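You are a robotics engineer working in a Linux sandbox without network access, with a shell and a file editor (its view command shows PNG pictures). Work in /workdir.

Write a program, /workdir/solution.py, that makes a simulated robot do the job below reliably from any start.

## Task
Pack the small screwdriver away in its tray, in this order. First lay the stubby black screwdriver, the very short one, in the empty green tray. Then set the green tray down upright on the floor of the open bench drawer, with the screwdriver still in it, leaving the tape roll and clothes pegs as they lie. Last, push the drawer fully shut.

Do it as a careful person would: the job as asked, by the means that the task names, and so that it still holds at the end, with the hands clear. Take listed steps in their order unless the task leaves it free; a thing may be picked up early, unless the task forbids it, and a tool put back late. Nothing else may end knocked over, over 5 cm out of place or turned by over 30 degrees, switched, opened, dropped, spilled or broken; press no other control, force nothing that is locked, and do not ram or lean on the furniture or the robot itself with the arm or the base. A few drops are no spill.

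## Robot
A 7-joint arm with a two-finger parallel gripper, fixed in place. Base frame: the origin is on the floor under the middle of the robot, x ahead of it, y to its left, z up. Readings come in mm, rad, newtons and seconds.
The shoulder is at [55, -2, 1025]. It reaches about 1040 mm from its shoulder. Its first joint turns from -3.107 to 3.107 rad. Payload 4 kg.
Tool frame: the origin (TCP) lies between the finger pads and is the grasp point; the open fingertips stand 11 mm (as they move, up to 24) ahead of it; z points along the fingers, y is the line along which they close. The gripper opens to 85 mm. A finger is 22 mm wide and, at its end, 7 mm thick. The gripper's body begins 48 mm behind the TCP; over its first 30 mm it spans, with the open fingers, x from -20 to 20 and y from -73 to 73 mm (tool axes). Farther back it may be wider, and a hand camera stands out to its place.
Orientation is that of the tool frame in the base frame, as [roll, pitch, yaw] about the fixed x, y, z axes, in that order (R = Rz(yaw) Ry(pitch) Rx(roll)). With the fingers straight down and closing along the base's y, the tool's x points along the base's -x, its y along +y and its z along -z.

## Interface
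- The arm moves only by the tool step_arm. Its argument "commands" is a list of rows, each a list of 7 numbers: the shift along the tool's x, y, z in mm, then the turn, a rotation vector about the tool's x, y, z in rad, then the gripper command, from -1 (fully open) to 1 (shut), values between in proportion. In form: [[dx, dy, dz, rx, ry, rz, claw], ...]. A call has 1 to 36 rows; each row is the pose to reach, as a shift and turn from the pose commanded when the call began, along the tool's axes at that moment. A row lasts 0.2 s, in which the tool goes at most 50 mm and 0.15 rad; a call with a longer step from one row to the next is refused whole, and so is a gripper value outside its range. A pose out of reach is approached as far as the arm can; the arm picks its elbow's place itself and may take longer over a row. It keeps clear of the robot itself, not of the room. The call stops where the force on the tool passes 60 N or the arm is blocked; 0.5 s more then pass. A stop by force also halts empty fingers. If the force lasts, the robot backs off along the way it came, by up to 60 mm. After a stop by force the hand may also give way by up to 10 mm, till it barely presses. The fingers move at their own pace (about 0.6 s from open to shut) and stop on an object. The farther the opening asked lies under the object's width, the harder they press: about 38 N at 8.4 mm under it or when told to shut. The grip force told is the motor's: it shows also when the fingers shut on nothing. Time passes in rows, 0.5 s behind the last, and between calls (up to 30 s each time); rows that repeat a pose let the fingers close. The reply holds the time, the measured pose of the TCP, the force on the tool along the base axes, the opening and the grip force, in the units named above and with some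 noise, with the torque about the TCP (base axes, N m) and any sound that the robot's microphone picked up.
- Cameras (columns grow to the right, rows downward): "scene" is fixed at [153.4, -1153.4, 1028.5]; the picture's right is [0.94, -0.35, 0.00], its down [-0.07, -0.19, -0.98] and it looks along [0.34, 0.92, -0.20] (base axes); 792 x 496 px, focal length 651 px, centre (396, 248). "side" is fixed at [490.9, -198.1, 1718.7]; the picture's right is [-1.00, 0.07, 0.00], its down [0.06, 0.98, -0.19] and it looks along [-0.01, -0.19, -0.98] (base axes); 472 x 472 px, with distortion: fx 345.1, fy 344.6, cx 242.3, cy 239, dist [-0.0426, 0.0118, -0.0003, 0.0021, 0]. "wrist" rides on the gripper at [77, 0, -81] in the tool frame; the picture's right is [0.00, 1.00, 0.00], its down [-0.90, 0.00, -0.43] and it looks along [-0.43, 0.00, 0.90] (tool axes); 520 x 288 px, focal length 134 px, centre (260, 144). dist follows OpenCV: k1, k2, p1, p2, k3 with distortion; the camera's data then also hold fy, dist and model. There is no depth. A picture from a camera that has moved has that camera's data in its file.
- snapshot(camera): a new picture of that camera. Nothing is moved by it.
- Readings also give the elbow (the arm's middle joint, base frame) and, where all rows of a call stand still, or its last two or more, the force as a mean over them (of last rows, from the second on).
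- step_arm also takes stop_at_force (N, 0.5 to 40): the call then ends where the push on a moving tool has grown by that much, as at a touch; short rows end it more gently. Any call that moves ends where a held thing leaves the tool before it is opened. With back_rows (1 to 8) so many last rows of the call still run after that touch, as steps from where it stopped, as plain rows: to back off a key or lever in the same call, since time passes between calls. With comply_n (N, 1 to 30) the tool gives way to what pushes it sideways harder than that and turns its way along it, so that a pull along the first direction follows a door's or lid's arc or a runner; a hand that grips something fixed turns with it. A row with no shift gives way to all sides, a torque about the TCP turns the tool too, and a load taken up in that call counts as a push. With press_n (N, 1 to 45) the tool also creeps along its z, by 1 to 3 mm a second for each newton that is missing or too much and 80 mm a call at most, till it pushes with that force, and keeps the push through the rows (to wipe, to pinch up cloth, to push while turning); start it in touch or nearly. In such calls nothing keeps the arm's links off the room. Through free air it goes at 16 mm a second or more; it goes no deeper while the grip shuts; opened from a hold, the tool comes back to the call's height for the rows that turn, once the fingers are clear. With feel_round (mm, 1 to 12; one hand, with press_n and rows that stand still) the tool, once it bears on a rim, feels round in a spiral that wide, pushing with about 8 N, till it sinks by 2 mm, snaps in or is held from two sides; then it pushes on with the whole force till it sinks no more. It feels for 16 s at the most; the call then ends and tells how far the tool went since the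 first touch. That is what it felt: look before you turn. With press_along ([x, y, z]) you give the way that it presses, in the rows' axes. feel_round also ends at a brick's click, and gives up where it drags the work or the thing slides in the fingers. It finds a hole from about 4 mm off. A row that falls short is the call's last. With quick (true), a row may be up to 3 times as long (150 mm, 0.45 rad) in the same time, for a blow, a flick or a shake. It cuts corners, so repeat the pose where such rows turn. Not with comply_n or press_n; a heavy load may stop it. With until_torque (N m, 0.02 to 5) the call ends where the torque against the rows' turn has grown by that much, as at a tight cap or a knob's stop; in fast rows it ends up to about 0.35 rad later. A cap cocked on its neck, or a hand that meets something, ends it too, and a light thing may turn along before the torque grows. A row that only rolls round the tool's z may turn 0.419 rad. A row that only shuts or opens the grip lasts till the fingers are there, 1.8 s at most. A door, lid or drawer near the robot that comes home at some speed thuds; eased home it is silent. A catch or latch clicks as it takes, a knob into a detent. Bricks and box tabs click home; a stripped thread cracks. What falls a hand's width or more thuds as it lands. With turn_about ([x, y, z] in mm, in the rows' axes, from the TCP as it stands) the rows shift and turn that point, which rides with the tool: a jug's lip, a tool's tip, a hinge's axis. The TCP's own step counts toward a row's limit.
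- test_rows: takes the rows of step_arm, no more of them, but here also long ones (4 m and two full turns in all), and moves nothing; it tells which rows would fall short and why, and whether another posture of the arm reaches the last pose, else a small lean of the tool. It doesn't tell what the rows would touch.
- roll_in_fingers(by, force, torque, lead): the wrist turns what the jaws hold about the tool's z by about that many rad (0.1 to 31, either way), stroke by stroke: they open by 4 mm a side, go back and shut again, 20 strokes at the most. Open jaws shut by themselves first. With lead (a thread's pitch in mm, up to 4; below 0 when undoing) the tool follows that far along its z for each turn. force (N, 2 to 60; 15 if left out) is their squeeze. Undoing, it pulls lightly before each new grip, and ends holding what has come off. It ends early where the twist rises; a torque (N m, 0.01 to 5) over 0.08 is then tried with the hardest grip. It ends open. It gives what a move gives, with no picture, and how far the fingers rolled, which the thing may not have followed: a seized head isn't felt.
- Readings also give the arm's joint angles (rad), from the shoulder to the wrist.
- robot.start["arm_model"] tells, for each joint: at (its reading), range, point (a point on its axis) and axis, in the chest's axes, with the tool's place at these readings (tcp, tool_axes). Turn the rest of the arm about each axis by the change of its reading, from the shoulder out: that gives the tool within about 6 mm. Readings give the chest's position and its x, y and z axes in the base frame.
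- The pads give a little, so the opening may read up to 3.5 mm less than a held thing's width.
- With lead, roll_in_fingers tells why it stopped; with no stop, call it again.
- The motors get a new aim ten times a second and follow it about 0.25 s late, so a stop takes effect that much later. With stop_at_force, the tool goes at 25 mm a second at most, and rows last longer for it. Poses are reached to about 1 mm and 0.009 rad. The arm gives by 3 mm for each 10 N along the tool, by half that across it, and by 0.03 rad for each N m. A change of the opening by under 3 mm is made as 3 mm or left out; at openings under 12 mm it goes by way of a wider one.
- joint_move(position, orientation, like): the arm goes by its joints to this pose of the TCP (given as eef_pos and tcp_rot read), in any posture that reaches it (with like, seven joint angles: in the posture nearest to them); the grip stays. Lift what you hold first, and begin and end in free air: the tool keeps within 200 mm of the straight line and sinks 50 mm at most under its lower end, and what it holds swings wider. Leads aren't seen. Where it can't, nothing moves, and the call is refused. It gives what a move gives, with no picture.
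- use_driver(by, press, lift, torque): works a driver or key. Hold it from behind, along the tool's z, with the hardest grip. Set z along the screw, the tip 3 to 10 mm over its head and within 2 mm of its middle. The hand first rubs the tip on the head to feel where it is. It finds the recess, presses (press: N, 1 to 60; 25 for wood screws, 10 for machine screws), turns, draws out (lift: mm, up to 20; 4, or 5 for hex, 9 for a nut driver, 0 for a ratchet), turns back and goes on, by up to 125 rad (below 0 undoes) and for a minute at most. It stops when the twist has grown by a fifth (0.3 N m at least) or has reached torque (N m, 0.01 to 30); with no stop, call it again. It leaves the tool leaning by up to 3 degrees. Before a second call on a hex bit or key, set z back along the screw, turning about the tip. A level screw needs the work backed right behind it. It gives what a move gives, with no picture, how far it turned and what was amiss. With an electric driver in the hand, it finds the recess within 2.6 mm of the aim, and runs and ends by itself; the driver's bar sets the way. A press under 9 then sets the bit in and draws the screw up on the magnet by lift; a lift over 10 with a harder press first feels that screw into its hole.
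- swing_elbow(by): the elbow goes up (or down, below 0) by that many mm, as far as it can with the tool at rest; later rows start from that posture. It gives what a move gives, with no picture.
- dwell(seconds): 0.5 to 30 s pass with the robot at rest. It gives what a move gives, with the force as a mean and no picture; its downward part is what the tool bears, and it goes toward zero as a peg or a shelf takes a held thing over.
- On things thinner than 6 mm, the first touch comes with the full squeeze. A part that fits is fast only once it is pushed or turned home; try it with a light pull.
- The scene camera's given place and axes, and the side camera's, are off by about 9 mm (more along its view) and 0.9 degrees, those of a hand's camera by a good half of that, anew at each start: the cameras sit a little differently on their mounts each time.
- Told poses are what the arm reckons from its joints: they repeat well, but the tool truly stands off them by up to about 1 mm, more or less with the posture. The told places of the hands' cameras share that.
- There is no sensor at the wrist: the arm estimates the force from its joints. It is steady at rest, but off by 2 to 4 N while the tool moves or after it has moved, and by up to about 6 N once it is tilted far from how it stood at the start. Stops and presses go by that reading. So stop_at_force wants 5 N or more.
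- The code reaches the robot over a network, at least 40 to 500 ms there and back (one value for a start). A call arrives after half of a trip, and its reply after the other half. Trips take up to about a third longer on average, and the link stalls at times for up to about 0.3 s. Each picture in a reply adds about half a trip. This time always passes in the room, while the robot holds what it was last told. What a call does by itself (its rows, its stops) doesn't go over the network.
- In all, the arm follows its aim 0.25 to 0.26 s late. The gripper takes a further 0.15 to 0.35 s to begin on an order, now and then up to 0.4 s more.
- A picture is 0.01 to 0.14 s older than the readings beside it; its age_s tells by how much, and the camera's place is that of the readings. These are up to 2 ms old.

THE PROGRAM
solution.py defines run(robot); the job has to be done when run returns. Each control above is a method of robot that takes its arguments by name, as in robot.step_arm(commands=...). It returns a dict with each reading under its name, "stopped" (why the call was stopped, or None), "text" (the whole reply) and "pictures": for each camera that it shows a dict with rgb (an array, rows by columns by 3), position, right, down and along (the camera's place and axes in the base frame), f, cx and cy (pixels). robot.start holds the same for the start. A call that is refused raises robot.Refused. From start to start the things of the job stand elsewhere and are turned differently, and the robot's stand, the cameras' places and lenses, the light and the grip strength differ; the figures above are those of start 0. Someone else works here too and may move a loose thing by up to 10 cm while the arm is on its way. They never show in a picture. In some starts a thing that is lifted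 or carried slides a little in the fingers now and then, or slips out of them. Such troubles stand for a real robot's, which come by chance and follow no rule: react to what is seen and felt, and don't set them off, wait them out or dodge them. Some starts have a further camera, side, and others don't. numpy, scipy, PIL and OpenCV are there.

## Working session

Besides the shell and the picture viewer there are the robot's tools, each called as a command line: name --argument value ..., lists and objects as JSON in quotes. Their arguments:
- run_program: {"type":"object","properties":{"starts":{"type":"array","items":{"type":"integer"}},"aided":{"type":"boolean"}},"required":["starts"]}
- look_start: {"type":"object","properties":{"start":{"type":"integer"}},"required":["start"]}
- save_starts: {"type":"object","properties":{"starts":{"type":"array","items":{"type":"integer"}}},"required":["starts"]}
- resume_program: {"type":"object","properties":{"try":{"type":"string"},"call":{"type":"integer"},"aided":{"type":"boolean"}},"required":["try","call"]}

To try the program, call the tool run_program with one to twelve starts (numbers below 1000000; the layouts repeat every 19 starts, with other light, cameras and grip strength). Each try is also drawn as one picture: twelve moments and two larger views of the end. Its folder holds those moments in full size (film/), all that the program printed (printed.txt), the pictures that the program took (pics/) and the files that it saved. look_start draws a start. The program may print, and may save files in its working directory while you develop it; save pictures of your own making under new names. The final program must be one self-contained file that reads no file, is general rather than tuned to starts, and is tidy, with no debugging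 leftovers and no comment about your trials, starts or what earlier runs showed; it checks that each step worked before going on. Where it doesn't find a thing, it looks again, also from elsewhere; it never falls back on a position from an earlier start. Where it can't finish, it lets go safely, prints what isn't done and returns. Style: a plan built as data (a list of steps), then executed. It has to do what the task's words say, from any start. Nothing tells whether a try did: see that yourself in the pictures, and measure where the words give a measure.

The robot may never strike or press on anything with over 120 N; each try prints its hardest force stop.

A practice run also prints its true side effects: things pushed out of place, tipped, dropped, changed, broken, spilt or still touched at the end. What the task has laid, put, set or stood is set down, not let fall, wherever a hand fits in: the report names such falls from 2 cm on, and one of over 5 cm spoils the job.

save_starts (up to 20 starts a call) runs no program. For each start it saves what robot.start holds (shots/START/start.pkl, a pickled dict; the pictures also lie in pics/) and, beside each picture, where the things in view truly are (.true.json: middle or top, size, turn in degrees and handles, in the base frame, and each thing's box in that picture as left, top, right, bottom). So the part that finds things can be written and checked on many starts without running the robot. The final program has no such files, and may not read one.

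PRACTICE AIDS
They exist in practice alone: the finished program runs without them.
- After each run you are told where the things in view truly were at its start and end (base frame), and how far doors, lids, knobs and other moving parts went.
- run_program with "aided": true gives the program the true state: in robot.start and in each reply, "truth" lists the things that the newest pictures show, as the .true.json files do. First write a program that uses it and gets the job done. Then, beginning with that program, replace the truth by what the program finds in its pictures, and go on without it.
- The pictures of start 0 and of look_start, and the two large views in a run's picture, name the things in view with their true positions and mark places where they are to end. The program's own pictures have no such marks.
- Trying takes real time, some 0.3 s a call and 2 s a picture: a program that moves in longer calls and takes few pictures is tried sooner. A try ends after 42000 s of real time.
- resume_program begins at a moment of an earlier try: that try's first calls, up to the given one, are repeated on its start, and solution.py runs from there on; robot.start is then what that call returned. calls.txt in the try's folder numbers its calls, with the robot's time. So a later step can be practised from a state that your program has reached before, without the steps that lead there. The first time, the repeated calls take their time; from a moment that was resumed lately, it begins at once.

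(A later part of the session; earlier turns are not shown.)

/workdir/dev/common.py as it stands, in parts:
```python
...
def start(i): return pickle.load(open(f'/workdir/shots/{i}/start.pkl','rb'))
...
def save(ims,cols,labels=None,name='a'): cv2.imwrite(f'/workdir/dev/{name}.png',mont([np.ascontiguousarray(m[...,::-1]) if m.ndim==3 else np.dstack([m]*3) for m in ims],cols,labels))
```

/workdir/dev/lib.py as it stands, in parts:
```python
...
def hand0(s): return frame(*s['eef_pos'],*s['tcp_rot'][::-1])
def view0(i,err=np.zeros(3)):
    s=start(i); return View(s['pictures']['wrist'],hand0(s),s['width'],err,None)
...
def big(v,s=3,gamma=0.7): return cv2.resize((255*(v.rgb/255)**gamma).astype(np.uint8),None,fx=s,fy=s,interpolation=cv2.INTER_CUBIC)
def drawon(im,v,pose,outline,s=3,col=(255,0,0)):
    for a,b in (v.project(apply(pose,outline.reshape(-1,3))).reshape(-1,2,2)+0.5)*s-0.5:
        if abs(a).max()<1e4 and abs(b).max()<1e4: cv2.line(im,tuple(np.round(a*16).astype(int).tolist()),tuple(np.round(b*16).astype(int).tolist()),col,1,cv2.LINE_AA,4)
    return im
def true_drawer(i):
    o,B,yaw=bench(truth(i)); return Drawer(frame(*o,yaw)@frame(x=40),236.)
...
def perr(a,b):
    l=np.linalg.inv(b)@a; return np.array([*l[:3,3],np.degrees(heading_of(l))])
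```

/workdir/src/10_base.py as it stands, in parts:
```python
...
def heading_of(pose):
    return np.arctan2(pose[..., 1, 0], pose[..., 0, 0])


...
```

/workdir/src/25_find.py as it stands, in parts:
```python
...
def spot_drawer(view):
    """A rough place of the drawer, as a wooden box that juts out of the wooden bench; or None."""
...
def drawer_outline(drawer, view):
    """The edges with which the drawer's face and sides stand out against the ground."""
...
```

```bash
cd /workdir && ls runs && cat runs/005_start*/printed.txt | head -150 | cut -c1-260; python3 -c "
import pickle
s=pickle.load(open('shots/0/start.pkl','rb')); print(s.keys()); print(s['arm_model'])"
```

```text
003_start0
004_start0
004_start6
005_start1
005_start10
005_start11
005_start12
005_start18
005_start2
005_start3
005_start4
005_start5
005_start7
005_start8
005_start9
   t4.9 n21 err [ 0.2  0.3 -0.3] F [-2.3, -2.2, 0.8] w 85.2 0.1 q [ 0.4  0.3 -0.2  1.9 -0.4  0.8  1.2]  
drawer [('stubby screwdriver', [150.0, 653.0, 765.0], 0.0, 90, None), ('green parts tray', [367.0, 681.0, 762.0], -157.0, 0, None), ('right bench drawer', [371.0, 485.0, 623.0], None, None, 250.0)]
   t7.8 n9 err [-1.4  0.   0.5] F [-2.6, -1.3, 1.6] w 85.2 0.1 q [ 0.9  0.5 -0.1  1.5 -0.2  0.8  0.6]  
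bench [('stubby screwdriver', [150.0, 653.0, 765.0], 0.0, 90, None), ('green parts tray', [367.0, 681.0, 762.0], -157.0, 0, None), ('right bench drawer', [371.0, 485.0, 623.0], None, None, 250.0)]
   t10.5 n8 err [ 1.1 -0.8 -1.6] F [-1.8, -1.1, 1.5] w 58.0 0.1 q [ 1.5  0.5  0.1  1.9 -0.1  0.3  0.1]  
driver far [('stubby screwdriver', [150.0, 653.0, 765.0], 0.0, 90, None), ('green parts tray', [367.0, 681.0, 762.0], -157.0, 0, None), ('right bench drawer', [371.0, 485.0, 623.0], None, None, 250.0)]
   t12.7 n4 err [0.2 0.  1.4] F [-1.6, -1.4, 2.0] w 58.0 0.0 q [ 1.4  0.8  0.   1.5 -0.1  0.5  0.3]  
driver hover [('stubby screwdriver', [226.0, 695.0, 765.0], 1.0, 90, None), ('green parts tray', [367.0, 681.0, 762.0], -157.0, 0, None), ('right bench drawer', [371.0, 485.0, 623.0], None, None, 250.0)]
   t14.6 n4 err [ 0.3  0.5 -0. ] F [-3.3, -1.9, 0.0] w 58.0 0.1 q [ 1.3  0.9 -0.   1.3 -0.1  0.6  0.4]  
driver hover [('stubby screwdriver', [226.0, 695.0, 765.0], 1.0, 90, None), ('green parts tray', [367.0, 681.0, 762.0], -157.0, 0, None), ('right bench drawer', [371.0, 485.0, 623.0], None, None, 250.0)]
   t17.7 n10 err [ 0.2 -0.7 -0.3] F [-3.2, -0.8, 1.3] w 58.0 0.1 q [ 1.3  1.  -0.   1.3 -0.1  0.6  0.4]  
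driver down [('stubby screwdriver', [226.0, 695.0, 765.0], 1.0, 90, None), ('green parts tray', [367.0, 681.0, 762.0], -157.0, 0, None), ('right bench drawer', [371.0, 485.0, 623.0], None, None, 250.0)]
   t19.8 n3 err [0.1 0.3 0.5] F [-3.1, -0.7, 1.5] w 34.1 42.8 q [ 1.3  1.  -0.   1.3 -0.1  0.6  0.4]  ['mean force: [-3.16, -0.8, 1.37]']
driver gripped [('stubby screwdriver', [226.0, 694.0, 765.0], 0.0, 90, None), ('green parts tray', [367.0, 681.0, 762.0], -157.0, 0, None), ('right bench drawer', [371.0, 485.0, 623.0], None, None, 250.0)]
   t21.8 n4 err [-0.7  0.3 -0.1] F [-3.2, -1.9, -0.5] w 34.1 42.2 q [ 1.3  0.9 -0.   1.3 -0.1  0.6  0.4]  
driver lifted [('stubby screwdriver', [225.0, 695.0, 806.0], 0.0, 90, None), ('green parts tray', [367.0, 681.0, 762.0], -157.0, 0, None), ('right bench drawer', [371.0, 485.0, 623.0], None, None, 250.0)]
   t25.9 n15 err [0.5 0.1 0. ] F [-4.0, -0.5, 0.8] w 34.1 42.4 q [ 1.5  1.1  0.6  0.9 -0.3  1.  -0.7]  
driver over tray [('stubby screwdriver', [368.0, 681.0, 808.0], -66.0, 90, None), ('green parts tray', [367.0, 681.0, 762.0], -157.0, 0, None), ('right bench drawer', [371.0, 485.0, 623.0], None, None, 250.0)]
   t28.4 n7 err [-0.3 -0.  -0.4] F [-1.4, -2.0, 0.6] w 34.1 42.7 q [ 1.5  1.1  0.5  0.9 -0.3  0.9 -0.8]  
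   t30.4 n6 err [-0.2  0.7  2.2] F [-2.4, -1.2, 3.2] w 34.1 42.5 q [ 1.5  1.1  0.5  0.9 -0.3  0.9 -0.7]  
driver in tray [('stubby screwdriver', [367.0, 682.0, 769.0], -66.0, 90, None), ('green parts tray', [367.0, 681.0, 762.0], -157.0, 0, None), ('right bench drawer', [371.0, 485.0, 623.0], None, None, 250.0)]
   t32.5 n3 err [-0.1 -0.3 -2. ] F [-1.3, -0.9, -0.6] w 44.5 0.0 q [ 1.5  1.1  0.5  1.  -0.3  0.9 -0.7]  ['mean force: [-1.68, -1.06, 0.83]']
   t34.2 n5 err [ 0.1 -0.6  1. ] F [-2.6, -1.2, -0.9] w 44.5 0.0 q [ 1.5  1.1  0.5  0.9 -0.3  1.  -0.7]  
   t37.0 n10 err [-0.7 -0.  -0.6] F [-1.8, -0.1, 0.4] w 44.5 0.0 q [ 1.2  0.7  0.1  1.5 -0.2  0.4  0.2]  
loaded tray [('stubby screwdriver', [367.0, 682.0, 769.0], -66.0, 90, None), ('green parts tray', [367.0, 681.0, 762.0], -157.0, 0, None), ('right bench drawer', [371.0, 485.0, 623.0], None, None, 250.0)]
   t40.4 n10 err [ 0.8  0.2 -0.9] F [-2.2, -1.2, -0.3] w 22.4 0.1 q [ 1.4  1.1  0.5  0.9 -0.3  1.  -0.6]  
tray hover [('stubby screwdriver', [367.0, 682.0, 769.0], -66.0, 90, None), ('green parts tray', [367.0, 681.0, 762.0], -157.0, 0, None), ('right bench drawer', [371.0, 485.0, 623.0], None, None, 250.0)]
   t43.3 n9 err [0.  0.4 0.2] F [-1.8, 0.2, 2.4] w 22.4 0.1 q [ 1.4  1.1  0.5  0.9 -0.3  1.  -0.6]  
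tray down [('stubby screwdriver', [367.0, 682.0, 769.0], -66.0, 90, None), ('green parts tray', [367.0, 681.0, 762.0], -157.0, 0, None), ('right bench drawer', [371.0, 485.0, 623.0], None, None, 250.0)]
   t45.5 n3 err [0.  0.1 0.5] F [-0.6, -1.1, 0.7] w 2.9 37.6 q [ 1.4  1.1  0.5  0.9 -0.3  1.  -0.6]  ['mean force: [-1.46, -0.06, 2.1]']
tray gripped [('stubby screwdriver', [367.0, 682.0, 769.0], -67.0, 90, None), ('green parts tray', [367.0, 682.0, 763.0], -157.0, 0, None), ('right bench drawer', [371.0, 485.0, 623.0], None, None, 250.0)]
   t47.2 n3 err [-0.5 -0.2  0.3] F [-0.1, -1.5, -2.6] w 2.9 38.1 q [ 1.4  1.1  0.5  0.9 -0.3  1.  -0.6]  
tray lifted [('stubby screwdriver', [367.0, 681.0, 788.0], -66.0, 90, None), ('green parts tray', [366.0, 681.0, 782.0], -157.0, 0, None), ('right bench drawer', [371.0, 485.0, 623.0], None, None, 250.0)]
   t52.8 n22 err [ 0.  -0.2  0.1] F [-2.4, -1.7, -0.4] w 2.9 37.8 q [ 0.6  0.9 -0.1  1.2 -0.1  0.8  1. ]  
tray over drawer [('stubby screwdriver', [496.0, 440.0, 788.0], 0.0, 90, None), ('green parts tray', [497.0, 440.0, 782.0], -90.0, 0, None), ('right bench drawer', [371.0, 485.0, 623.0], None, None, 250.0)]
tray over drawer [('stubby screwdriver', [496.0, 440.0, 788.0], 0.0, 90, None), ('green parts tray', [496.0, 440.0, 782.0], -90.0, 0, None), ('right bench drawer', [371.0, 485.0, 623.0], None, None, 250.0)]
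   t60.9 n33 err [ 0.  -0.1 -0.2] F [-1.6, -0.5, 0.0] w 2.9 37.4 q [ 0.6  1.2 -0.2  1.2 -0.1  0.6  1.1]  
tray low [('stubby screwdriver', [496.0, 440.0, 628.0], 0.0, 90, None), ('green parts tray', [496.0, 439.0, 622.0], -90.0, 0, None), ('right bench drawer', [371.0, 485.0, 623.0], None, None, 250.0)]
   t64.8 n11 err [0.6 0.1 3.1] F [-3.7, -0.5, 1.1] w 2.9 37.9 q [ 0.6  1.2 -0.1  1.2 -0.2  0.6  1.1] stopped in row 11: the force on the tool changed by as much as was asked; the commanded pose now lies on the row's line, as far along as the tool got ["stopped
tray set [('stubby screwdriver', [497.0, 440.0, 619.0], 0.0, 90, None), ('green parts tray', [497.0, 440.0, 613.0], -90.0, 0, None), ('right bench drawer', [371.0, 485.0, 623.0], None, None, 250.0)]
   t67.0 n3 err [-1.2 -0.1 -0.1] F [-3.3, -1.9, 0.3] w 22.0 0.0 q [ 0.6  1.2 -0.1  1.2 -0.2  0.5  1.1]  ['mean force: [-3.37, -2.01, 0.5]']
   t70.7 n15 err [-0.7  0.4  0.2] F [-2.0, -0.2, -0.1] w 22.0 0.1 q [ 0.6  0.9 -0.1  1.2 -0.1  0.9  1. ]  
   t72.3 n4 err [-0.2  0.2  0.2] F [-1.4, -2.2, 2.5] w 22.0 0.0 q [ 0.3  0.7 -0.3  1.7 -0.3  0.6  1.2]  
stowed [('stubby screwdriver', [496.0, 440.0, 619.0], 0.0, 90, None), ('green parts tray', [496.0, 439.0, 612.0], -90.0, 0, None), ('right bench drawer', [371.0, 485.0, 623.0], None, None, 250.0)]
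push 0.6191066650382195 [   0.6   -0.     0.8  -25.5    0.    -1.    -0.  -117.     0.8    0.    -0.6  662. ]
   t74.9 n6 err [-0.2  0.2 -0. ] F [-4.4, -1.1, 2.0] w 0.0 33.9 q [-0.5  1.1 -0.9  1.9 -0.3  0.4  1.9]  
   t77.0 n6 err [ 0.3 -0.5 -0.7] F [-3.0, -3.1, 2.9] w 0.0 35.3 q [-0.5  1.5 -0.8  1.8 -0.2  0.2  2. ]  
push start [('stubby screwdriver', [496.0, 440.0, 619.0], 0.0, 90, None), ('green parts tray', [496.0, 439.0, 612.0], -90.0, 0, None), ('right bench drawer', [371.0, 485.0, 623.0], None, None, 250.0)]
   t80.0 n8 err [-0.9 -4.9  0.1] F [-3.2, -3.6, 2.8] w 0.0 34.6 q [-0.4  1.5 -0.8  1.8 -0.2  0.2  2. ] stopped in row 8: the force on the tool changed by as much as was asked; the commanded pose now lies on the row's line, as far along as the tool got ["stoppe
touch stopped in row 8: the force on the tool changed by as much as was asked; the commanded pose now lies on the row's line, as far along as the tool got
   t85.1 n22 err [-0.  -7.1 -0.7] F [-7.1, -19.2, 7.5] w 0.0 33.1 q [ 0.1  1.5 -0.9  1.5 -0.3  0.   1.8]  
push None
push mid [('stubby screwdriver', [496.0, 663.0, 619.0], 0.0, 90, None), ('green parts tray', [496.0, 662.0, 612.0], -90.0, 0, None), ('right bench drawer', [371.0, 707.0, 623.0], None, None, 27.3)]
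   t90.2 n20 err [  1.3 -11.9  -0.5] F [-2.1, -4.2, 2.8] w 0.0 34.6 q [ 0.1  1.5 -0.8  1.5 -0.3  0.   1.7] stopped in row 20: the force on the tool changed by as much as was asked; the commanded pose now lies on the row's line, as far along as the tool got ['h
home stopped in row 20: the force on the tool changed by as much as was asked; the commanded pose now lies on the row's line, as far along as the tool got [250.1  -1.3  -0.5]
push end [('stubby screwdriver', [496.0, 690.0, 619.0], 0.0, 90, None), ('green parts tray', [496.0, 689.0, 612.0], -90.0, 0, None), ('right bench drawer', [371.0, 735.0, 623.0], None, None, -0.0)]
[-2.8, -3.8, 1.9]
   t93.3 n4 err [-0.2  0.1  0.4] F [-3.2, -1.2, 0.6] w 0.0 34.2 q [-0.1  1.5 -0.9  1.7 -0.2  0.   1.8]  
   t95.2 n6 err [0.2 0.3 0.1] F [-2.8, -2.2, -0.1] w 0.0 33.9 q [-0.1  1.1 -0.9  1.8 -0.3  0.2  1.6]  
   t97.4 n6 err [-0.4  0.5  1.1] F [-1.8, -3.0, 0.5] w 0.0 34.4 q [ 0.4  0.5 -0.4  1.9 -0.3  0.5  1.1]  
shut [('stubby screwdriver', [496.0, 690.0, 619.0], 0.0, 90, None), ('green parts tray', [496.0, 689.0, 612.0], -90.0, 0, None), ('right bench drawer', [371.0, 735.0, 623.0], None, None, -0.0)]
....................................................................................................................................................................................................................................................................
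   t5.6 n25 err [ 0.  -0.6  0.2] F [-0.3, -1.8, -1.1] w 85.0 0.0 q [ 0.1  0.4  0.3  1.5  0.1  1.1 -1. ]  
   t11.2 n25 err [ 0.7  0.1 -0.6] F [-0.1, 0.2, -0.4] w 85.0 0.0 q [-0.6  0.4 -0.4  1.7 -0.3  0.8  1.2]  
drawer [('stubby screwdriver', [638.0, 356.0, 765.0], -45.0, 90, None), ('green parts tray', [704.0, 231.0, 762.0], 63.0, 0, None), ('right bench drawer', [676.0, 80.0, 623.0], None, None, 250.0)]
   t13.6 n9 err [0.4 0.4 0.2] F [-0.9, 1.0, -1.3] w 85.0 0.2 q [-0.   0.6 -0.3  1.3 -0.1  0.9  0.6]  
bench [('stubby screwdriver', [638.0, 356.0, 765.0], -45.0, 90, None), ('green parts tray', [704.0, 231.0, 762.0], 63.0, 0, None), ('right bench drawer', [676.0, 80.0, 623.0], None, None, 250.0)]
   t16.1 n9 err [-0.9 -0.4  0.8] F [-0.7, 0.0, 0.1] w 58.1 0.1 q [ 0.5  0.6 -0.   1.8 -0.   0.3  0. ]  
driver far [('stubby screwdriver', [638.0, 356.0, 765.0], -45.0, 90, None), ('green parts tray', [704.0, 231.0, 762.0], 63.0, 0, None), ('right bench drawer', [676.0, 80.0, 623.0], None, None, 250.0)]
   t17.8 n5 err [ 0.3 -1.   0.2] F [-1.1, -2.7, 1.6] w 58.1 0.2 q [ 0.5  0.9 -0.1  1.2  0.   0.9  0.3]  
driver hover [('stubby screwdriver', [696.0, 400.0, 765.0], -46.0, 90, None), ('green parts tray', [704.0, 231.0, 762.0], 63.0, 0, None), ('right bench drawer', [676.0, 80.0, 623.0], None, None, 250.0)]
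   t19.3 n3 err [-0.8  0.7 -0. ] F [-2.4, 0.7, -0.5] w 58.1 0.1 q [ 0.5  1.  -0.1  0.9  0.   0.9  0.2]  
driver hover [('stubby screwdriver', [696.0, 400.0, 765.0], -46.0, 90, None), ('green parts tray', [704.0, 231.0, 762.0], 63.0, 0, None), ('right bench drawer', [676.0, 80.0, 623.0], None, None, 250.0)]
   t22.0 n10 err [ 0.2  0.5 -0.1] F [-1.4, 0.2, 0.0] w 58.1 0.1 q [ 0.5  1.1 -0.1  1.   0.   0.8  0.2]  
driver down [('stubby screwdriver', [696.0, 400.0, 765.0], -46.0, 90, None), ('green parts tray', [704.0, 231.0, 762.0], 63.0, 0, None), ('right bench drawer', [676.0, 80.0, 623.0], None, None, 250.0)]
   t23.9 n3 err [ 0.4 -0.2  0.8] F [-1.1, 0.1, 0.2] w 33.9 41.7 q [ 0.5  1.1 -0.1  1.   0.   0.8  0.2]  ['mean force: [-1.14, 0.11, 0.05]']
driver gripped [('stubby screwdriver', [696.0, 399.0, 765.0], -46.0, 90, None), ('green parts tray', [704.0, 231.0, 762.0], 63.0, 0, None), ('right bench drawer', [676.0, 80.0, 623.0], None, None, 250.0)]
   t25.3 n4 err [-0.6  0.2 -0.6] F [0.3, 0.4, -0.9] w 33.9 42.2 q [ 0.5  1.  -0.1  0.9  0.   0.9  0.2]  
driver lifted [('stubby screwdriver', [695.0, 399.0, 806.0], -46.0, 90, None), ('green parts tray', [704.0, 231.0, 762.0], 63.0, 0, None), ('right bench drawer', [676.0, 80.0, 623.0], None, None, 250.0)]
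   t27.9 n9 err [ 0.6 -1.2 -0.4] F [-0.3, -0.7, -3.6] w 33.9 42.5 q [ 0.1  1.  -0.3  1.1  0.   0.9  0.8]  
driver over tray [('stubby screwdriver', [705.0, 230.0, 807.0], -27.0, 90, None), ('green parts tray', [704.0, 231.0, 762.0], 63.0, 0, None), ('right bench drawer', [676.0, 80.0, 623.0], None, None, 250.0)]
   t29.9 n7 err [-0.3  0.3 -0.1] F [-2.8, -0.3, -1.2] w 33.9 41.6 q [ 0.1  1.  -0.3  1.2  0.1  0.8  0.8]  
   t31.7 n6 err [0.3 1.1 2. ] F [-0.9, -0.1, 0.5] w 33.9 41.5 q [ 0.1  1.  -0.3  1.2  0.1  0.8  0.8]  
driver in tray [('stubby screwdriver', [704.0, 232.0, 769.0], -26.0, 90, None), ('green parts tray', [704.0, 231.0, 762.0], 63.0, 0, None), ('right bench drawer', [676.0, 80.0, 623.0], None, None, 250.0)]
   t33.2 n3 err [-0.2 -0.3 -1. ] F [-0.9, -0.4, -0.4] w 44.5 0.1 q [ 0.1  1.  -0.3  1.2  0.1  0.8  0.8]  ['mean force: [-0.75, -0.31, -0.12]']
   t34.8 n5 err [0.  0.1 0.3] F [-1.3, -1.4, -1.8] w 44.5 0.0 q [ 0.1  1.  -0.3  1.1  0.   0.9  0.8]  
   t37.3 n10 err [-0.4 -0.6 -1. ] F [0.2, 0.0, -1.5] w 44.5 0.0 q [ 0.4  0.6  0.1  1.8 -0.1  0.3  0.1]  
loaded tray [('stubby screwdriver', [704.0, 232.0, 769.0], -26.0, 90, None), ('green parts tray', [704.0, 231.0, 762.0], 63.0, 0, None), ('right bench drawer', [676.0, 80.0, 623.0], None, None, 250.0)]
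   t40.3 n10 err [ 0.3  0.5 -0.1] F [0.6, -0.6, -0.1] w 22.2 0.0 q [ 0.1  1.1 -0.3  0.9  0.1  1.1  0.8]  
tray hover [('stubby screwdriver', [704.0, 232.0, 769.0], -26.0, 90, None), ('green parts tray', [704.0, 231.0, 762.0], 63.0, 0, None), ('right bench drawer', [676.0, 80.0, 623.0], None, None, 250.0)]
   t42.8 n9 err [ 0.1 -0.   0.2] F [-1.5, 1.4, -0.4] w 22.2 0.2 q [ 0.1  1.1 -0.3  0.9  0.1  1.   0.9]  
tray down [('stubby screwdriver', [704.0, 232.0, 769.0], -26.0, 90, None), ('green parts tray', [704.0, 231.0, 762.0], 63.0, 0, None), ('right bench drawer', [676.0, 80.0, 623.0], None, None, 250.0)]
   t44.8 n3 err [-0.1 -0.1 -0.1] F [-1.4, 1.5, -0.2] w 2.7 37.0 q [ 0.1  1.1 -0.3  0.9  0.1  1.   0.9]  ['mean force: [-1.43, 1.47, -0.28]']
tray gripped [('stubby screwdriver', [704.0, 232.0, 769.0], -26.0, 90, None), ('green parts tray', [704.0, 231.0, 763.0], 63.0, 0, None), ('right bench drawer', [676.0, 80.0, 623.0], None, None, 250.0)]
   t46.1 n3 err [-0.3 -0.2 -0.1] F [0.2, -0.5, -1.1] w 2.7 36.1 q [ 0.1  1.1 -0.3  0.9  0.1  1.   0.9]  
tray lifted [('stubby screwdriver', [703.0, 232.0, 789.0], -26.0, 90, None), ('green parts tray', [703.0, 230.0, 782.0], 63.0, 0, None), ('right bench drawer', [676.0, 80.0, 623.0], None, None, 250.0)]
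   t50.4 n18 err [-0.4  0.1 -0.5] F [-2.2, 0.2, 0.0] w 2.7 36.5 q [-0.3  1.1 -0.3  0.9  0.   1.   1. ]  
tray over drawer [('stubby screwdriver', [733.0, -40.0, 788.0], -44.0, 90, None), ('green parts tray', [732.0, -41.0, 782.0], 45.0, 1, None), ('right bench drawer', [676.0, 80.0, 623.0], None, None, 250.0)]
tray over drawer [('stubby screwdriver', [733.0, -40.0, 788.0], -44.0, 90, None), ('green parts tray', [732.0, -41.0, 782.0], 45.0, 1, None), ('right bench drawer', [676.0, 80.0, 623.0], None, None, 250.0)]
   t57.6 n32 err [ 0.1  1.  -0.3] F [-0.2, -0.4, -1.9] w 2.7 36.4 q [-0.3  1.3 -0.2  0.9  0.   0.8  1. ]  
tray low [('stubby screwdriver', [733.0, -39.0, 628.0], -44.0, 90, None), ('green parts tray', [733.0, -40.0, 622.0], 45.0, 0, None), ('right bench drawer', [676.0, 80.0, 623.0], None, None, 250.0)]
   t60.4 n11 err [ 0.8 -0.3  2.9] F [-0.4, 0.1, 4.5] w 2.7 37.1 q [-0.3  1.4 -0.2  0.9  0.   0.8  1. ]  
tray set [('stubby screwdriver', [734.0, -41.0, 619.0], -44.0, 90, None), ('green parts tray', [733.0, -42.0, 613.0], 45.0, 0, None), ('right bench drawer', [676.0, 80.0, 623.0], None, None, 250.0)]
   t63.0 n3 err [-0.4  0.   0. ] F [-1.1, -0.1, -0.6] w 21.8 0.0 q [-0.3  1.4 -0.2  0.9  0.   0.8  1. ]  ['mean force: [-1.11, -0.13, -0.43]']
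   t66.6 n15 err [-0.8 -0.7 -2.7] F [-1.5, 1.0, -0.3] w 21.8 0.0 q [-0.3  1.1 -0.3  0.9  0.   1.   1. ]  
   t68.0 n4 err [ 0.  -0.6  0.1] F [-2.9, 1.4, 0.6] w 21.8 0.0 q [-0.5  0.8 -0.4  1.4 -0.1  0.7  1.1]  
stowed [('stubby screwdriver', [733.0, -41.0, 619.0], -44.0, 90, None), ('green parts tray', [733.0, -42.0, 612.0], 45.0, 0, None), ('right bench drawer', [676.0, 80.0, 623.0], None, None, 250.0)]
push 0.6191066650382155 [   0.6   -0.     0.8  -25.5   -0.    -1.    -0.  -117.     0.8    0.    -0.6  662. ]
   t70.0 n6 err [ 0.6  0.1 -0.1] F [-1.7, 1.2, -0.4] w 0.0 33.9 q [-1.2  1.2 -0.9  1.7 -0.2  0.5  1.7]  
   t71.8 n6 err [-0.9  0.2 -0.7] F [-1.8, 2.2, -1.3] w 0.0 34.1 q [-1.2  1.5 -0.8  1.6 -0.1  0.4  1.9]  
push start [('stubby screwdriver', [733.0, -41.0, 619.0], -44.0, 90, None), ('green parts tray', [733.0, -42.0, 612.0], 45.0, 0, None), ('right bench drawer', [676.0, 80.0, 623.0], None, None, 250.0)]
   t74.3 n8 err [-2.2 -3.6  0.8] F [-2.6, 0.6, -0.3] w 0.0 33.5 q [-1.2  1.5 -0.8  1.5 -0.1  0.4  1.8] stopped in row 8: the force on the tool changed by as much as was asked; the commanded pose now lies on the row's line, as far along as the tool got ["stoppe
touch stopped in row 8: the force on the tool changed by as much as was asked; the commanded pose now lies on the row's line, as far along as the tool got
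   t79.3 n22 err [-3.6 -4.4  0.6] F [-11.3, -5.1, 2.0] w 0.0 31.6 q [-0.7  1.5 -0.8  1.3 -0.2  0.2  1.6]  
push None
push mid [('stubby screwdriver', [891.0, 117.0, 619.0], -44.0, 90, None), ('green parts tray', [891.0, 116.0, 612.0], 45.0, 0, None), ('right bench drawer', [834.0, 239.0, 623.0], None, None, 26.4)]
   t83.7 n19 err [-7.6 -8.4 -0.1] F [-3.1, 0.0, -0.3] w 0.0 31.9 q [-0.6  1.5 -0.8  1.2 -0.2  0.3  1.6] stopped in row 19: the force on the tool changed by as much as was asked; the commanded pose now lies on the row's line, as far along as the tool got ['hear
home stopped in row 19: the force on the tool changed by as much as was asked; the commanded pose now lies on the row's line, as far along as the tool got [250.7  -0.6  -0.1]
push end [('stubby screwdriver', [910.0, 136.0, 619.0], -44.0, 90, None), ('green parts tray', [910.0, 135.0, 612.0], 45.0, 0, None), ('right bench drawer', [853.0, 257.0, 623.0], None, None, -0.0)]
[-2.1, 0.6, -0.9]
   t86.2 n4 err [-0.1  0.5 -1. ] F [-1.9, 1.1, -1.3] w 0.0 33.2 q [-0.8  1.5 -0.9  1.4 -0.1  0.2  1.7]  
   t88.0 n6 err [0.4 0.7 0.9] F [-1.0, 1.1, 0.2] w 0.0 33.3 q [-0.9  1.2 -0.9  1.5 -0.2  0.4  1.5]  
   t89.7 n6 err [-0.6 -0.4 -0.1] F [-1.7, 1.2, -0.8] w 0.0 33.9 q [-0.5  0.6 -0.5  1.8 -0.2  0.6  1.1]  
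shut [('stubby screwdriver', [910.0, 136.0, 619.0], -44.0, 90, None), ('green parts tray', [910.0, 135.0, 612.0], 45.0, 0, None), ('right bench drawer', [853.0, 257.0, 623.0], None, None, -0.0)]
....................................................................................................................................................................................................................................................................
   t5.1 n22 err [-0.5  0.7  0.2] F [-1.0, 0.8, -1.0] w 85.2 0.1 q [-0.3  0.3 -0.4  1.8  0.6  1.  -1.6]  
   t7.5 n8 err [ 0.5 -0.7  0.4] F [-2.2, -0.9, -0.8] w 85.2 0.1 q [-0.3  0.3 -0.5  1.9  0.7  0.8 -1.4]  
drawer [('stubby screwdriver', [886.0, -108.0, 765.0], -135.0, 90, None), ('green parts tray', [771.0, -386.0, 762.0], -19.0, 0, None), ('right bench drawer', [610.0, -145.0, 623.0], None, None, 250.0)]
   t10.5 n9 err [ 0.6  1.  -0.3] F [-1.0, 1.1, -0.4] w 85.2 0.1 q [-0.3  0.7 -0.5  1.2  0.7  1.  -1.1]  
bench [('stubby screwdriver', [886.0, -108.0, 765.0], -135.0, 90, None), ('green parts tray', [771.0, -386.0, 762.0], -19.0, 0, None), ('right bench drawer', [610.0, -145.0, 623.0], None, None, 250.0)]
   t13.5 n9 err [0.5 0.3 1.4] F [-2.3, -0.9, -0.1] w 58.0 0.1 q [-0.4  1.  -0.7  1.2  0.8  0.8 -0.5]  
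driver far [('stubby screwdriver', [886.0, -108.0, 765.0], -135.0, 90, None), ('green parts tray', [771.0, -386.0, 762.0], -19.0, 0, None), ('right bench drawer', [610.0, -145.0, 623.0], None, None, 250.0)]
   t16.7 n10 err [ 0.  -0.3 -0. ] F [-1.7, -0.6, -0.3] w 58.5 0.0 q [ 0.   1.2 -0.2  0.9  0.9  0.8 -1.4]  
driver hover [('stubby screwdriver', [886.0, -108.0, 765.0], -135.0, 90, None), ('green parts tray', [771.0, -386.0, 762.0], -19.0, 0, None), ('right bench drawer', [610.0, -145.0, 623.0], None, None, 250.0)]
   t19.7 n9 err [-0.7 -0.  -1. ] F [-1.6, 1.1, -0.2] w 58.0 0.1 q [ 0.   1.2 -0.1  0.9  1.   0.8 -1.5]  
driver down [('stubby screwdriver', [886.0, -108.0, 765.0], -135.0, 90, None), ('green parts tray', [771.0, -386.0, 762.0], -19.0, 0, None), ('right bench drawer', [610.0, -145.0, 623.0], None, None, 250.0)]
   t22.6 n3 err [-0.1 -0.2  0.7] F [-1.8, 1.0, -0.1] w 34.0 32.8 q [ 0.   1.2 -0.1  0.9  1.   0.8 -1.5]  ['mean force: [-1.73, 1.08, -0.09]']
driver gripped [('stubby screwdriver', [885.0, -108.0, 765.0], -135.0, 90, None), ('green parts tray', [771.0, -386.0, 762.0], -19.0, 0, None), ('right bench drawer', [610.0, -145.0, 623.0], None, None, 250.0)]
   t24.7 n4 err [-0.4  0.1  0.7] F [-1.6, 0.2, -1.9] w 34.0 32.0 q [ 0.   1.2 -0.1  0.9  0.9  0.8 -1.4]  
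driver lifted [('stubby screwdriver', [886.0, -108.0, 808.0], -135.0, 90, None), ('green parts tray', [771.0, -386.0, 762.0], -19.0, 0, None), ('right bench drawer', [610.0, -145.0, 623.0], None, None, 250.0)]
   t29.1 n16 err [ 1.8 -1.1  1.1] F [-1.3, 0.5, -1.7] w 34.0 32.5 q [-0.9  1.1 -0.6  1.3  1.1  0.3 -0.6]  
driver over tray [('stubby screwdriver', [773.0, -388.0, 809.0], -109.0, 90, None), ('green parts tray', [771.0, -386.0, 762.0], -19.0, 0, None), ('right bench drawer', [610.0, -145.0, 623.0], None, None, 250.0)]
   t31.9 n8 err [ 0.2  1.  -0.5] F [0.4, -0.7, -1.0] w 34.0 32.9 q [-0.8  1.1 -0.5  1.3  1.1  0.2 -0.6]  
   t34.0 n6 err [ 0.2 -0.9  2.4] F [0.1, -1.1, 1.7] w 34.0 32.5 q [-0.8  1.1 -0.5  1.3  1.1  0.2 -0.6]  
driver in tray [('stubby screwdriver', [771.0, -387.0, 769.0], -109.0, 90, None), ('green parts tray', [771.0, -386.0, 762.0], -19.0, 0, None), ('right bench drawer', [610.0, -145.0, 623.0], None, None, 250.0)]
   t36.3 n3 err [ 0.3  0.6 -2.1] F [-1.7, -0.6, -0.9] w 44.5 0.1 q [-0.8  1.1 -0.5  1.3  1.1  0.2 -0.6]  ['mean force: [-1.35, -0.6, 0.02]']
   t38.3 n5 err [-0.4 -0.5  0.3] F [-1.4, -0.1, -0.7] w 44.5 0.1 q [-0.9  1.1 -0.6  1.3  1.1  0.3 -0.6]  
   t40.6 n4 err [-0.   0.2 -0.6] F [-1.2, -0.2, -0.4] w 44.5 0.1 q [-0.8  1.  -0.7  1.2  0.9  0.8 -0.6]  
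loaded tray [('stubby screwdriver', [771.0, -388.0, 769.0], -109.0, 90, None), ('green parts tray', [771.0, -386.0, 762.0], -19.0, 0, None), ('right bench drawer', [610.0, -145.0, 623.0], None, None, 250.0)]
   t43.7 n4 err [-0.1 -0.1  1.1] F [-0.9, -1.2, -0.9] w 21.5 0.0 q [-0.7  1.2 -0.8  0.9  0.8  0.9 -0.3]  
dict_keys(['stopped', 'text', 'clock', 'eef_pos', 'tcp_rot', 'wrist_force', 'moment', 'width', 'grasp_force', 'joint angles', 'elbow', 'chest position', 'chest axes', 'pictures', 'arm_model'])
{'at': [-1.19607, 0.30439, 0.00768, 1.46573, -0.00227, 1.37113, -1.93836], 'range': [[-3.05433, 3.05433], [-2.19911, 2.19911], [-3.05433, 3.05433], [0.03491, 2.53073], [-3.05433, 3.05433], [-2.04204, 2.04204], [-3.05433, 3.05433]], 'point': [[60.0, 0.0, -128.4], [55.0, -2.0, 0.0], [72.2, -63.0, 200.7], [101.2, -119.4, 401.4], [180.5, -307.8, 360.1], [217.9, -404.6, 339.1], [218.1, -404.6, 171.7]], 'axis': [[0.0, 0.0, 1.0], [0.9306, 0.3661, 0.0], [-0.1097, 0.2789, -0.954], [0.9332, 0.3593, -0.0023], [-0.3518, 0.9149, 0.198], [0.9334, 0.3589, 0.0], [-0.0002, 0.0004, 1.0]], 'slides': [False, False, False, False, False, False, False], 'tcp': [218.1, -404.7, 29.6], 'tool_axes': [[-1.0, 0.0006, -0.0002], [0.0006, 1.0, -0.0004], [0.0002, -0.0004, -1.0]]}
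```

View /workdir/start0/pics/000_scene.png

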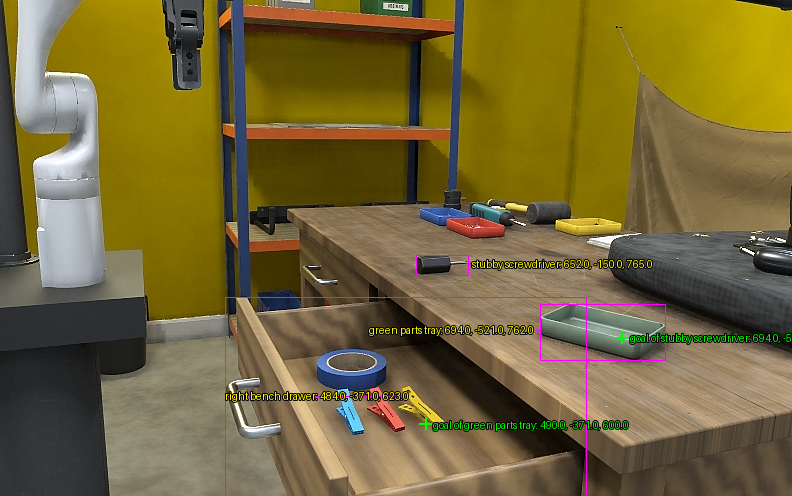

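```bash
cd /workdir && cat dev/t_search.py dev/t_shift.py dev/t_held.py dev/plantest.py; cat > dev/t_spotfail.py <<'E'
from lib import *
for i in range(38):
    d,s=spot_drawer(view0(i)); t=true_drawer(i); e=perr(d.pose,t.pose)
    st=start(i); h=hand0(st); loc=np.linalg.inv(t.pose)@h
    base=np.linalg.inv(t.pose)[:3,3]
    print(i, round(s,2), e, 'hand in D', loc[:3,3], round(np.degrees(heading_of(loc))), 'base in D', base[:2], 'yaw', round(np.degrees(heading_of(t.pose))))
E
cd dev && python3 t_spotfail.py
```

```text
from lib import *
def fields(i):
    D=true_drawer(i).pose
    return Field(D@frame(236,-450,750),(650,1350)),Field(D@frame(30,-268,600),(266,536))
for kind,tr,tags in ((DRIVER,true_driver,('drawer','bench','driver far','driver hover','driver down')),(PACKED,true_driver,('loaded tray','tray hover','stowed','bench','driver far','driver hover'))):
  for tag in tags:
    R=[];F=[];t0=time.time();miss=[]
    for i in sorted(LOGS):
      for e in shots(i,tag):
        T=tr(e); v=cview(i,e); f=fields(i)[tag=='stowed']
        if kind is PACKED and true_tray(e) is None: continue
        if kind is PACKED: f=Field(true_tray(e)@frame(-60,-40,3),(120,80))
        S=search(v,kind,f)
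        good=[s for s in S if T is not None and np.linalg.norm(s.pose[:2,3]-T[:2,3])<12 and abs(np.sin(np.radians(perr(s.pose,T)[3])))<0.2]
        bad=[s for s in S if not any(s is g for g in good)]
        if bad: F.append((round(bad[0].match*bad[0].seen**.5,2),i,round(bad[0].seen,2)))
        if T is None: continue
        if not good or S[0] is not good[0]: miss.append((i,round(judge(v,kind,T).seen,2))); continue
        er=perr(S[0].pose,T)
        if kind is TRAY: er[3]=(er[3]+90)%180-90
        R.append([*er[[0,1,3]],100*S[0].match,100*S[0].seen])
    R=np.array(R or [[0]*5]); print(f'{kind.name[:5]} {tag:13} n{len(R)} sd',R.std(0)[:3],'max',abs(R).max(0)[:3],'min',R.min(0)[3:],'miss',str(miss).replace('np.float64',''),'false',str(sorted(F)[::-1][:3]).replace('np.float64',''),round((time.time()-t0)/14,2))
from plantest import *
bad=0;n=0
for i in range(19):
    arm,dr,tray,drv,contents,clutter=world(i); out=[]
    for a in np.radians(np.arange(0,360,45)):
      for dy in (0,0.25,-0.25):
        d=frame(100*np.cos(a),100*np.sin(a))@drv@frame(yaw=dy)
        if (np.linalg.inv(dr.pose)@d)[0,3]<265 or clearance(d,DRIVER_BALLS,[Block(tray,TRAY_HALF,775)])<5: continue
        p,c=plan_driver_pick(arm,d,tray,tray_walls(tray),clutter); n+=1
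        if p is None: bad+=1; out.append((int(np.hypot(*d[:2,3])),int(clearance(d,DRIVER_BALLS,[Block(tray,TRAY_HALF,775)]))))
    print(i,int(np.hypot(*drv[:2,3])),out)
print(bad,n)
from lib import *
def centre(e,n):
    for t in e['truth']:
        if t['name']==n: return np.array(t['centre']),t['tilt']
for tag in ('loaded tray','tray hover','stowed','bench'):
    R=[]
    for i in sorted(LOGS)[1:]:
        e=shots(i,tag)[-1]; v=cview(i,e); T=true_driver(e)
        if T is None: continue
        s=search_tray(v,true_tray(e)); R.append([*perr(s.pose,T)[[0,1,3]].clip(-199,199),100*s.match,100*s.seen,lies_in(s.pose,true_tray(e))])
    print(tag); print(np.array(R).T.round().astype(int))
for kind,tr,g,tags,n,c in ((DRIVER,true_driver,'driver gripped',('driver lifted','driver over tray'),'stubby screwdriver',(20,0,0)),(TRAY,true_tray,'tray gripped',('tray lifted','tray over drawer','tray low'),'green parts tray',(0,0,12.5))):
  for tag in tags:
    R=[]
    for i in sorted(LOGS)[1:]:
        e0=shots(i,g)[-1]; grip=np.linalg.inv(tr(e0))@e0['pose']
        e=shots(i,tag)[-1]; v=cview(i,e); s=fit_held(v,kind,grip); C,tilt=centre(e,n)
        R.append([*(apply(s.pose,[c])[0]-C),np.degrees(np.arccos(s.pose[2,2])),tilt%90,100*s.match,100*s.seen])
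    print(tag); print(np.array(R).T.round().astype(int))
from common import *
import time
exec(''.join(open(f'/workdir/src/{n}.py').read() for n in ('10_base','30_arm','40_plan')))
class R: pass
def world(i):
    r=R(); r.start=start(i); arm=Arm(r); t=truth(i); o,B,yaw=bench(t)
    dr=Drawer(frame(*o,yaw)@frame(x=40),236.)
    tr=t['green parts tray']; sd=t['stubby screwdriver']
    tray=frame(*tr['centre'][:2],750,np.radians(tr['yaw'])); drv=frame(*sd['handles'][0][:2],764.5,np.radians(sd['yaw']+90))
    contents=[Block(dr.pose@frame(166,171),(56,56),630),Block(dr.pose@frame(166,12),(70,50),630)]
    clutter=[Block(dr.pose@frame(800,-130),(250,250),835)]
    return arm,dr,tray,drv,contents,clutter
def desc(arm,p,ref):
    l=np.linalg.inv(ref)@p; y,pi,ro=Rotation.from_matrix(l[:3,:3]).as_euler('ZYX')
    return f"[{l[0,3]:.0f},{l[1,3]:.0f},{l[2,3]:.0f} h{np.degrees(y):.0f} p{-np.degrees(pi):.0f} r{np.degrees(wrap(ro-np.pi)):.0f} D{np.linalg.norm(arm.wrist(p)):.0f}]"
def solve(arm,dr,tray,drv,contents,clutter):
    t0=time.time(); s=''
    p,c=plan_driver_pick(arm,drv,tray,tray_walls(tray),clutter)
    if p is None: s+='NO DRIVER PICK '; inn=tray@frame(-20,0,17.5)
    else:
        g=np.linalg.inv(drv)@p; q,c2=plan_lay(arm,g,tray,clutter); inn=q@np.linalg.inv(g)
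        s+=f'pick {desc(arm,p,drv)} lay {desc(arm,q,tray)} c{c:.1f} '
    spots=tray_spots(dr,contents)
    p,c=plan_tray_pick(arm,tray,driver_blocks(inn),[],clutter,lambda g:plan_stow(arm,g,dr,contents,spots)[1])
    if p is None: s+='NO TRAY PICK'
    else:
        g=np.linalg.inv(tray)@p; q,c2=plan_stow(arm,g,dr,contents,spots)
        s+=f'pinch {desc(arm,p,tray)} stow {desc(arm,q,dr.pose)} c{c:.1f} gap {clearance(q,hand_balls(22),[dr.bench(),*dr.walls(),*contents]):.0f} {clearance(q@np.linalg.inv(g),TRAY_BALLS,[dr.bench(),*dr.walls(),*contents]):.0f}'
    return s+f' {time.time()-t0:.1f}s'
if __name__=='__main__':
    for i in range(19): print(i,solve(*world(i)))
0 0.68 [-29.  -11.3   0.    5.2] hand in D [ -85.9  -34.  1054.4] -180 base in D [-304.  371.] yaw 0
1 0.62 [ -0.9 -19.9   0.    1.7] hand in D [ -41.9 -104.7 1001.1] 90 base in D [-304.  371.] yaw 90
2 0.6 [110.6 550.4   0.    0.6] hand in D [ 65.3 388.7 978.5] 135 base in D [-404.2  371.2] yaw 45
3 0.57 [ 9.4 19.4  0.   6.5] hand in D [ -4.7 214.6 973.9] 135 base in D [-404.2  420.7] yaw 45
4 0.58 [221.8 857.2   0.  -23.7] hand in D [134.3 524.  988. ] 135 base in D [-354.7  371.2] yaw 45
5 0.74 [ 27.6 -18.4   0.    9.6] hand in D [  -2.1   76.7 1050.1] 135 base in D [-354.7  371.2] yaw 45
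6 0.68 [-37.3 -29.7   0.   10.4] hand in D [-177.5   95.7 1059.4] 180 base in D [-354. -329.] yaw 0
7 0.78 [  7.1 -18.4   0.   -0.8] hand in D [ 158.1  239.8 1023.2] 90 base in D [-304.  371.] yaw 90
8 0.74 [-39.1 -14.7   0.   10.4] hand in D [-131.4  -93.6 1027.3] 135 base in D [-304.5  421.4] yaw 45
9 0.68 [ 11.3 -53.8   0.   -1. ] hand in D [126.3 206.7 984.3] 90 base in D [-304.  371.] yaw 90
10 0.77 [-38.4  -9.9   0.    6.1] hand in D [-130.   -70.4 1030. ] 135 base in D [-354.   421.4] yaw 45
11 0.73 [ 187.6 -326.9    0.    61.2] hand in D [ 119.7 -304.7 1029.7] -135 base in D [-353.2 -328.8] yaw -45
12 0.63 [25.4 33.8  0.   1.9] hand in D [114.1 243.4 985.9] 135 base in D [-304.5  321. ] yaw 45
13 0.59 [ 7.5 48.3  0.   0.5] hand in D [ 149.   448.1 1007.2] 90 base in D [-304.  371.] yaw 90
14 0.69 [19.2 10.3  0.   4.9] hand in D [   4.1  -59.4 1026.4] 135 base in D [-354.  321.] yaw 45
15 0.7 [-15.2   4.    0.    6.3] hand in D [-29.6 -64.  989.3] 135 base in D [-354.7  371.2] yaw 45
16 0.76 [-47.   -2.9   0.   12.9] hand in D [-102.9  -64.2 1040.6] 180 base in D [-354.  321.] yaw 0
17 0.63 [-4.4 10.5  0.  -0.4] hand in D [189.  359.6 975.1] 135 base in D [-354.7  371.2] yaw 45
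18 0.72 [ 22.7 -32.7   0.   10.1] hand in D [   4.9  103.6 1050. ] 135 base in D [-453.7   71.4] yaw 45
19 0.61 [-25.1  55.2   0.  -11. ] hand in D [-223.5  -71.8 1006.6] -180 base in D [-304.  371.] yaw 0
20 0.74 [22.1 35.1  0.  -2. ] hand in D [ 159.3  257.2 1023.7] 90 base in D [-304.  371.] yaw 90
21 0.76 [-46.1 -35.4   0.   10.7] hand in D [-174.7  -99.8 1064. ] 135 base in D [-404.2  371.2] yaw 45
22 0.78 [  2.5 -11.6   0.    6.5] hand in D [ -42.7   14.6 1000.5] 135 base in D [-404.2  420.7] yaw 45
23 0.66 [ 2.8 51.7  0.   1.2] hand in D [161.9 448.2 979.1] 135 base in D [-354.7  371.2] yaw 45
24 0.63 [-7.6  0.3  0.  -1.5] hand in D [ -4.9 -66.  965. ] 135 base in D [-354.7  371.2] yaw 45
25 0.66 [ 11.9 -24.8   0.   -0.8] hand in D [ 189.  -348.   965.4] 180 base in D [-354. -329.] yaw 0
26 0.68 [17.1 -0.3  0.   2.3] hand in D [ 51.7 -25.  982.8] 90 base in D [-304.  371.] yaw 90
27 0.6 [421.  501.7   0.   89.9] hand in D [ 141.4  446.9 1001.2] 135 base in D [-304.5  421.4] yaw 45
28 0.67 [ 30.9 -13.7   0.   -0.1] hand in D [ 78.5 -22.6 966.5] 90 base in D [-304.  371.] yaw 90
29 0.7 [-24.9 -79.6   0.   11.7] hand in D [-156.7  -84.6  978.2] 135 base in D [-354.   421.4] yaw 45
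30 0.81 [8.5 0.2 0.  7. ] hand in D [117.5 -62.8 968.1] -135 base in D [-353.2 -328.8] yaw -45
31 0.73 [  1.3 -21.7   0.   -2. ] hand in D [ 92.9  85.8 969. ] 135 base in D [-304.5  321. ] yaw 45
32 0.72 [  5.4 -35.1   0.    0.4] hand in D [ 146.4  278.7 1036.7] 90 base in D [-304.  371.] yaw 90
33 0.64 [ 0.9 37.   0.  -0. ] hand in D [106.  316.  990.5] 135 base in D [-354.  321.] yaw 45
34 0.74 [116.4 556.2   0.   -3.3] hand in D [  58.4  441.7 1009. ] 135 base in D [-354.7  371.2] yaw 45
35 0.87 [13.6 -3.9  0.  -2.4] hand in D [ 140.2  155.2 1034.9] -180 base in D [-354.  321.] yaw 0
36 0.73 [24.9 -0.9  0.   5.7] hand in D [  18.9  123.1 1065.6] 135 base in D [-354.7  371.2] yaw 45
37 0.74 [10.1 -3.   0.  -1.1] hand in D [  62.2  -99.4 1023. ] 135 base in D [-453.7   71.4] yaw 45
```

```bash
cd /workdir/dev && cat > t_spot2.py <<'E'
from lib import *
ims=[]
for i in (2,4,11,27,34):
    v=view0(i); d,s=spot_drawer(v); im=big(v,1)
    drawon(im,v,d.pose,drawer_outline(d,v),1); drawon(im,v,true_drawer(i).pose,drawer_outline(d,v),1,(0,255,0))
    ims+= [im,(np.nan_to_num(v.wood)*255).astype(np.uint8)]; print(i,v.tint)
save(ims,2)
E
python3 t_spot2.py
```

```text
2 (np.float32(0.18531752), np.float32(0.37139416))
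4 (np.float32(0.20779753), np.float32(0.3744645))
11 (np.float32(0.118750095), np.float32(0.25183916))
27 (np.float32(0.19056606), np.float32(0.34909964))
34 (np.float32(0.19335508), np.float32(0.34153056))
```

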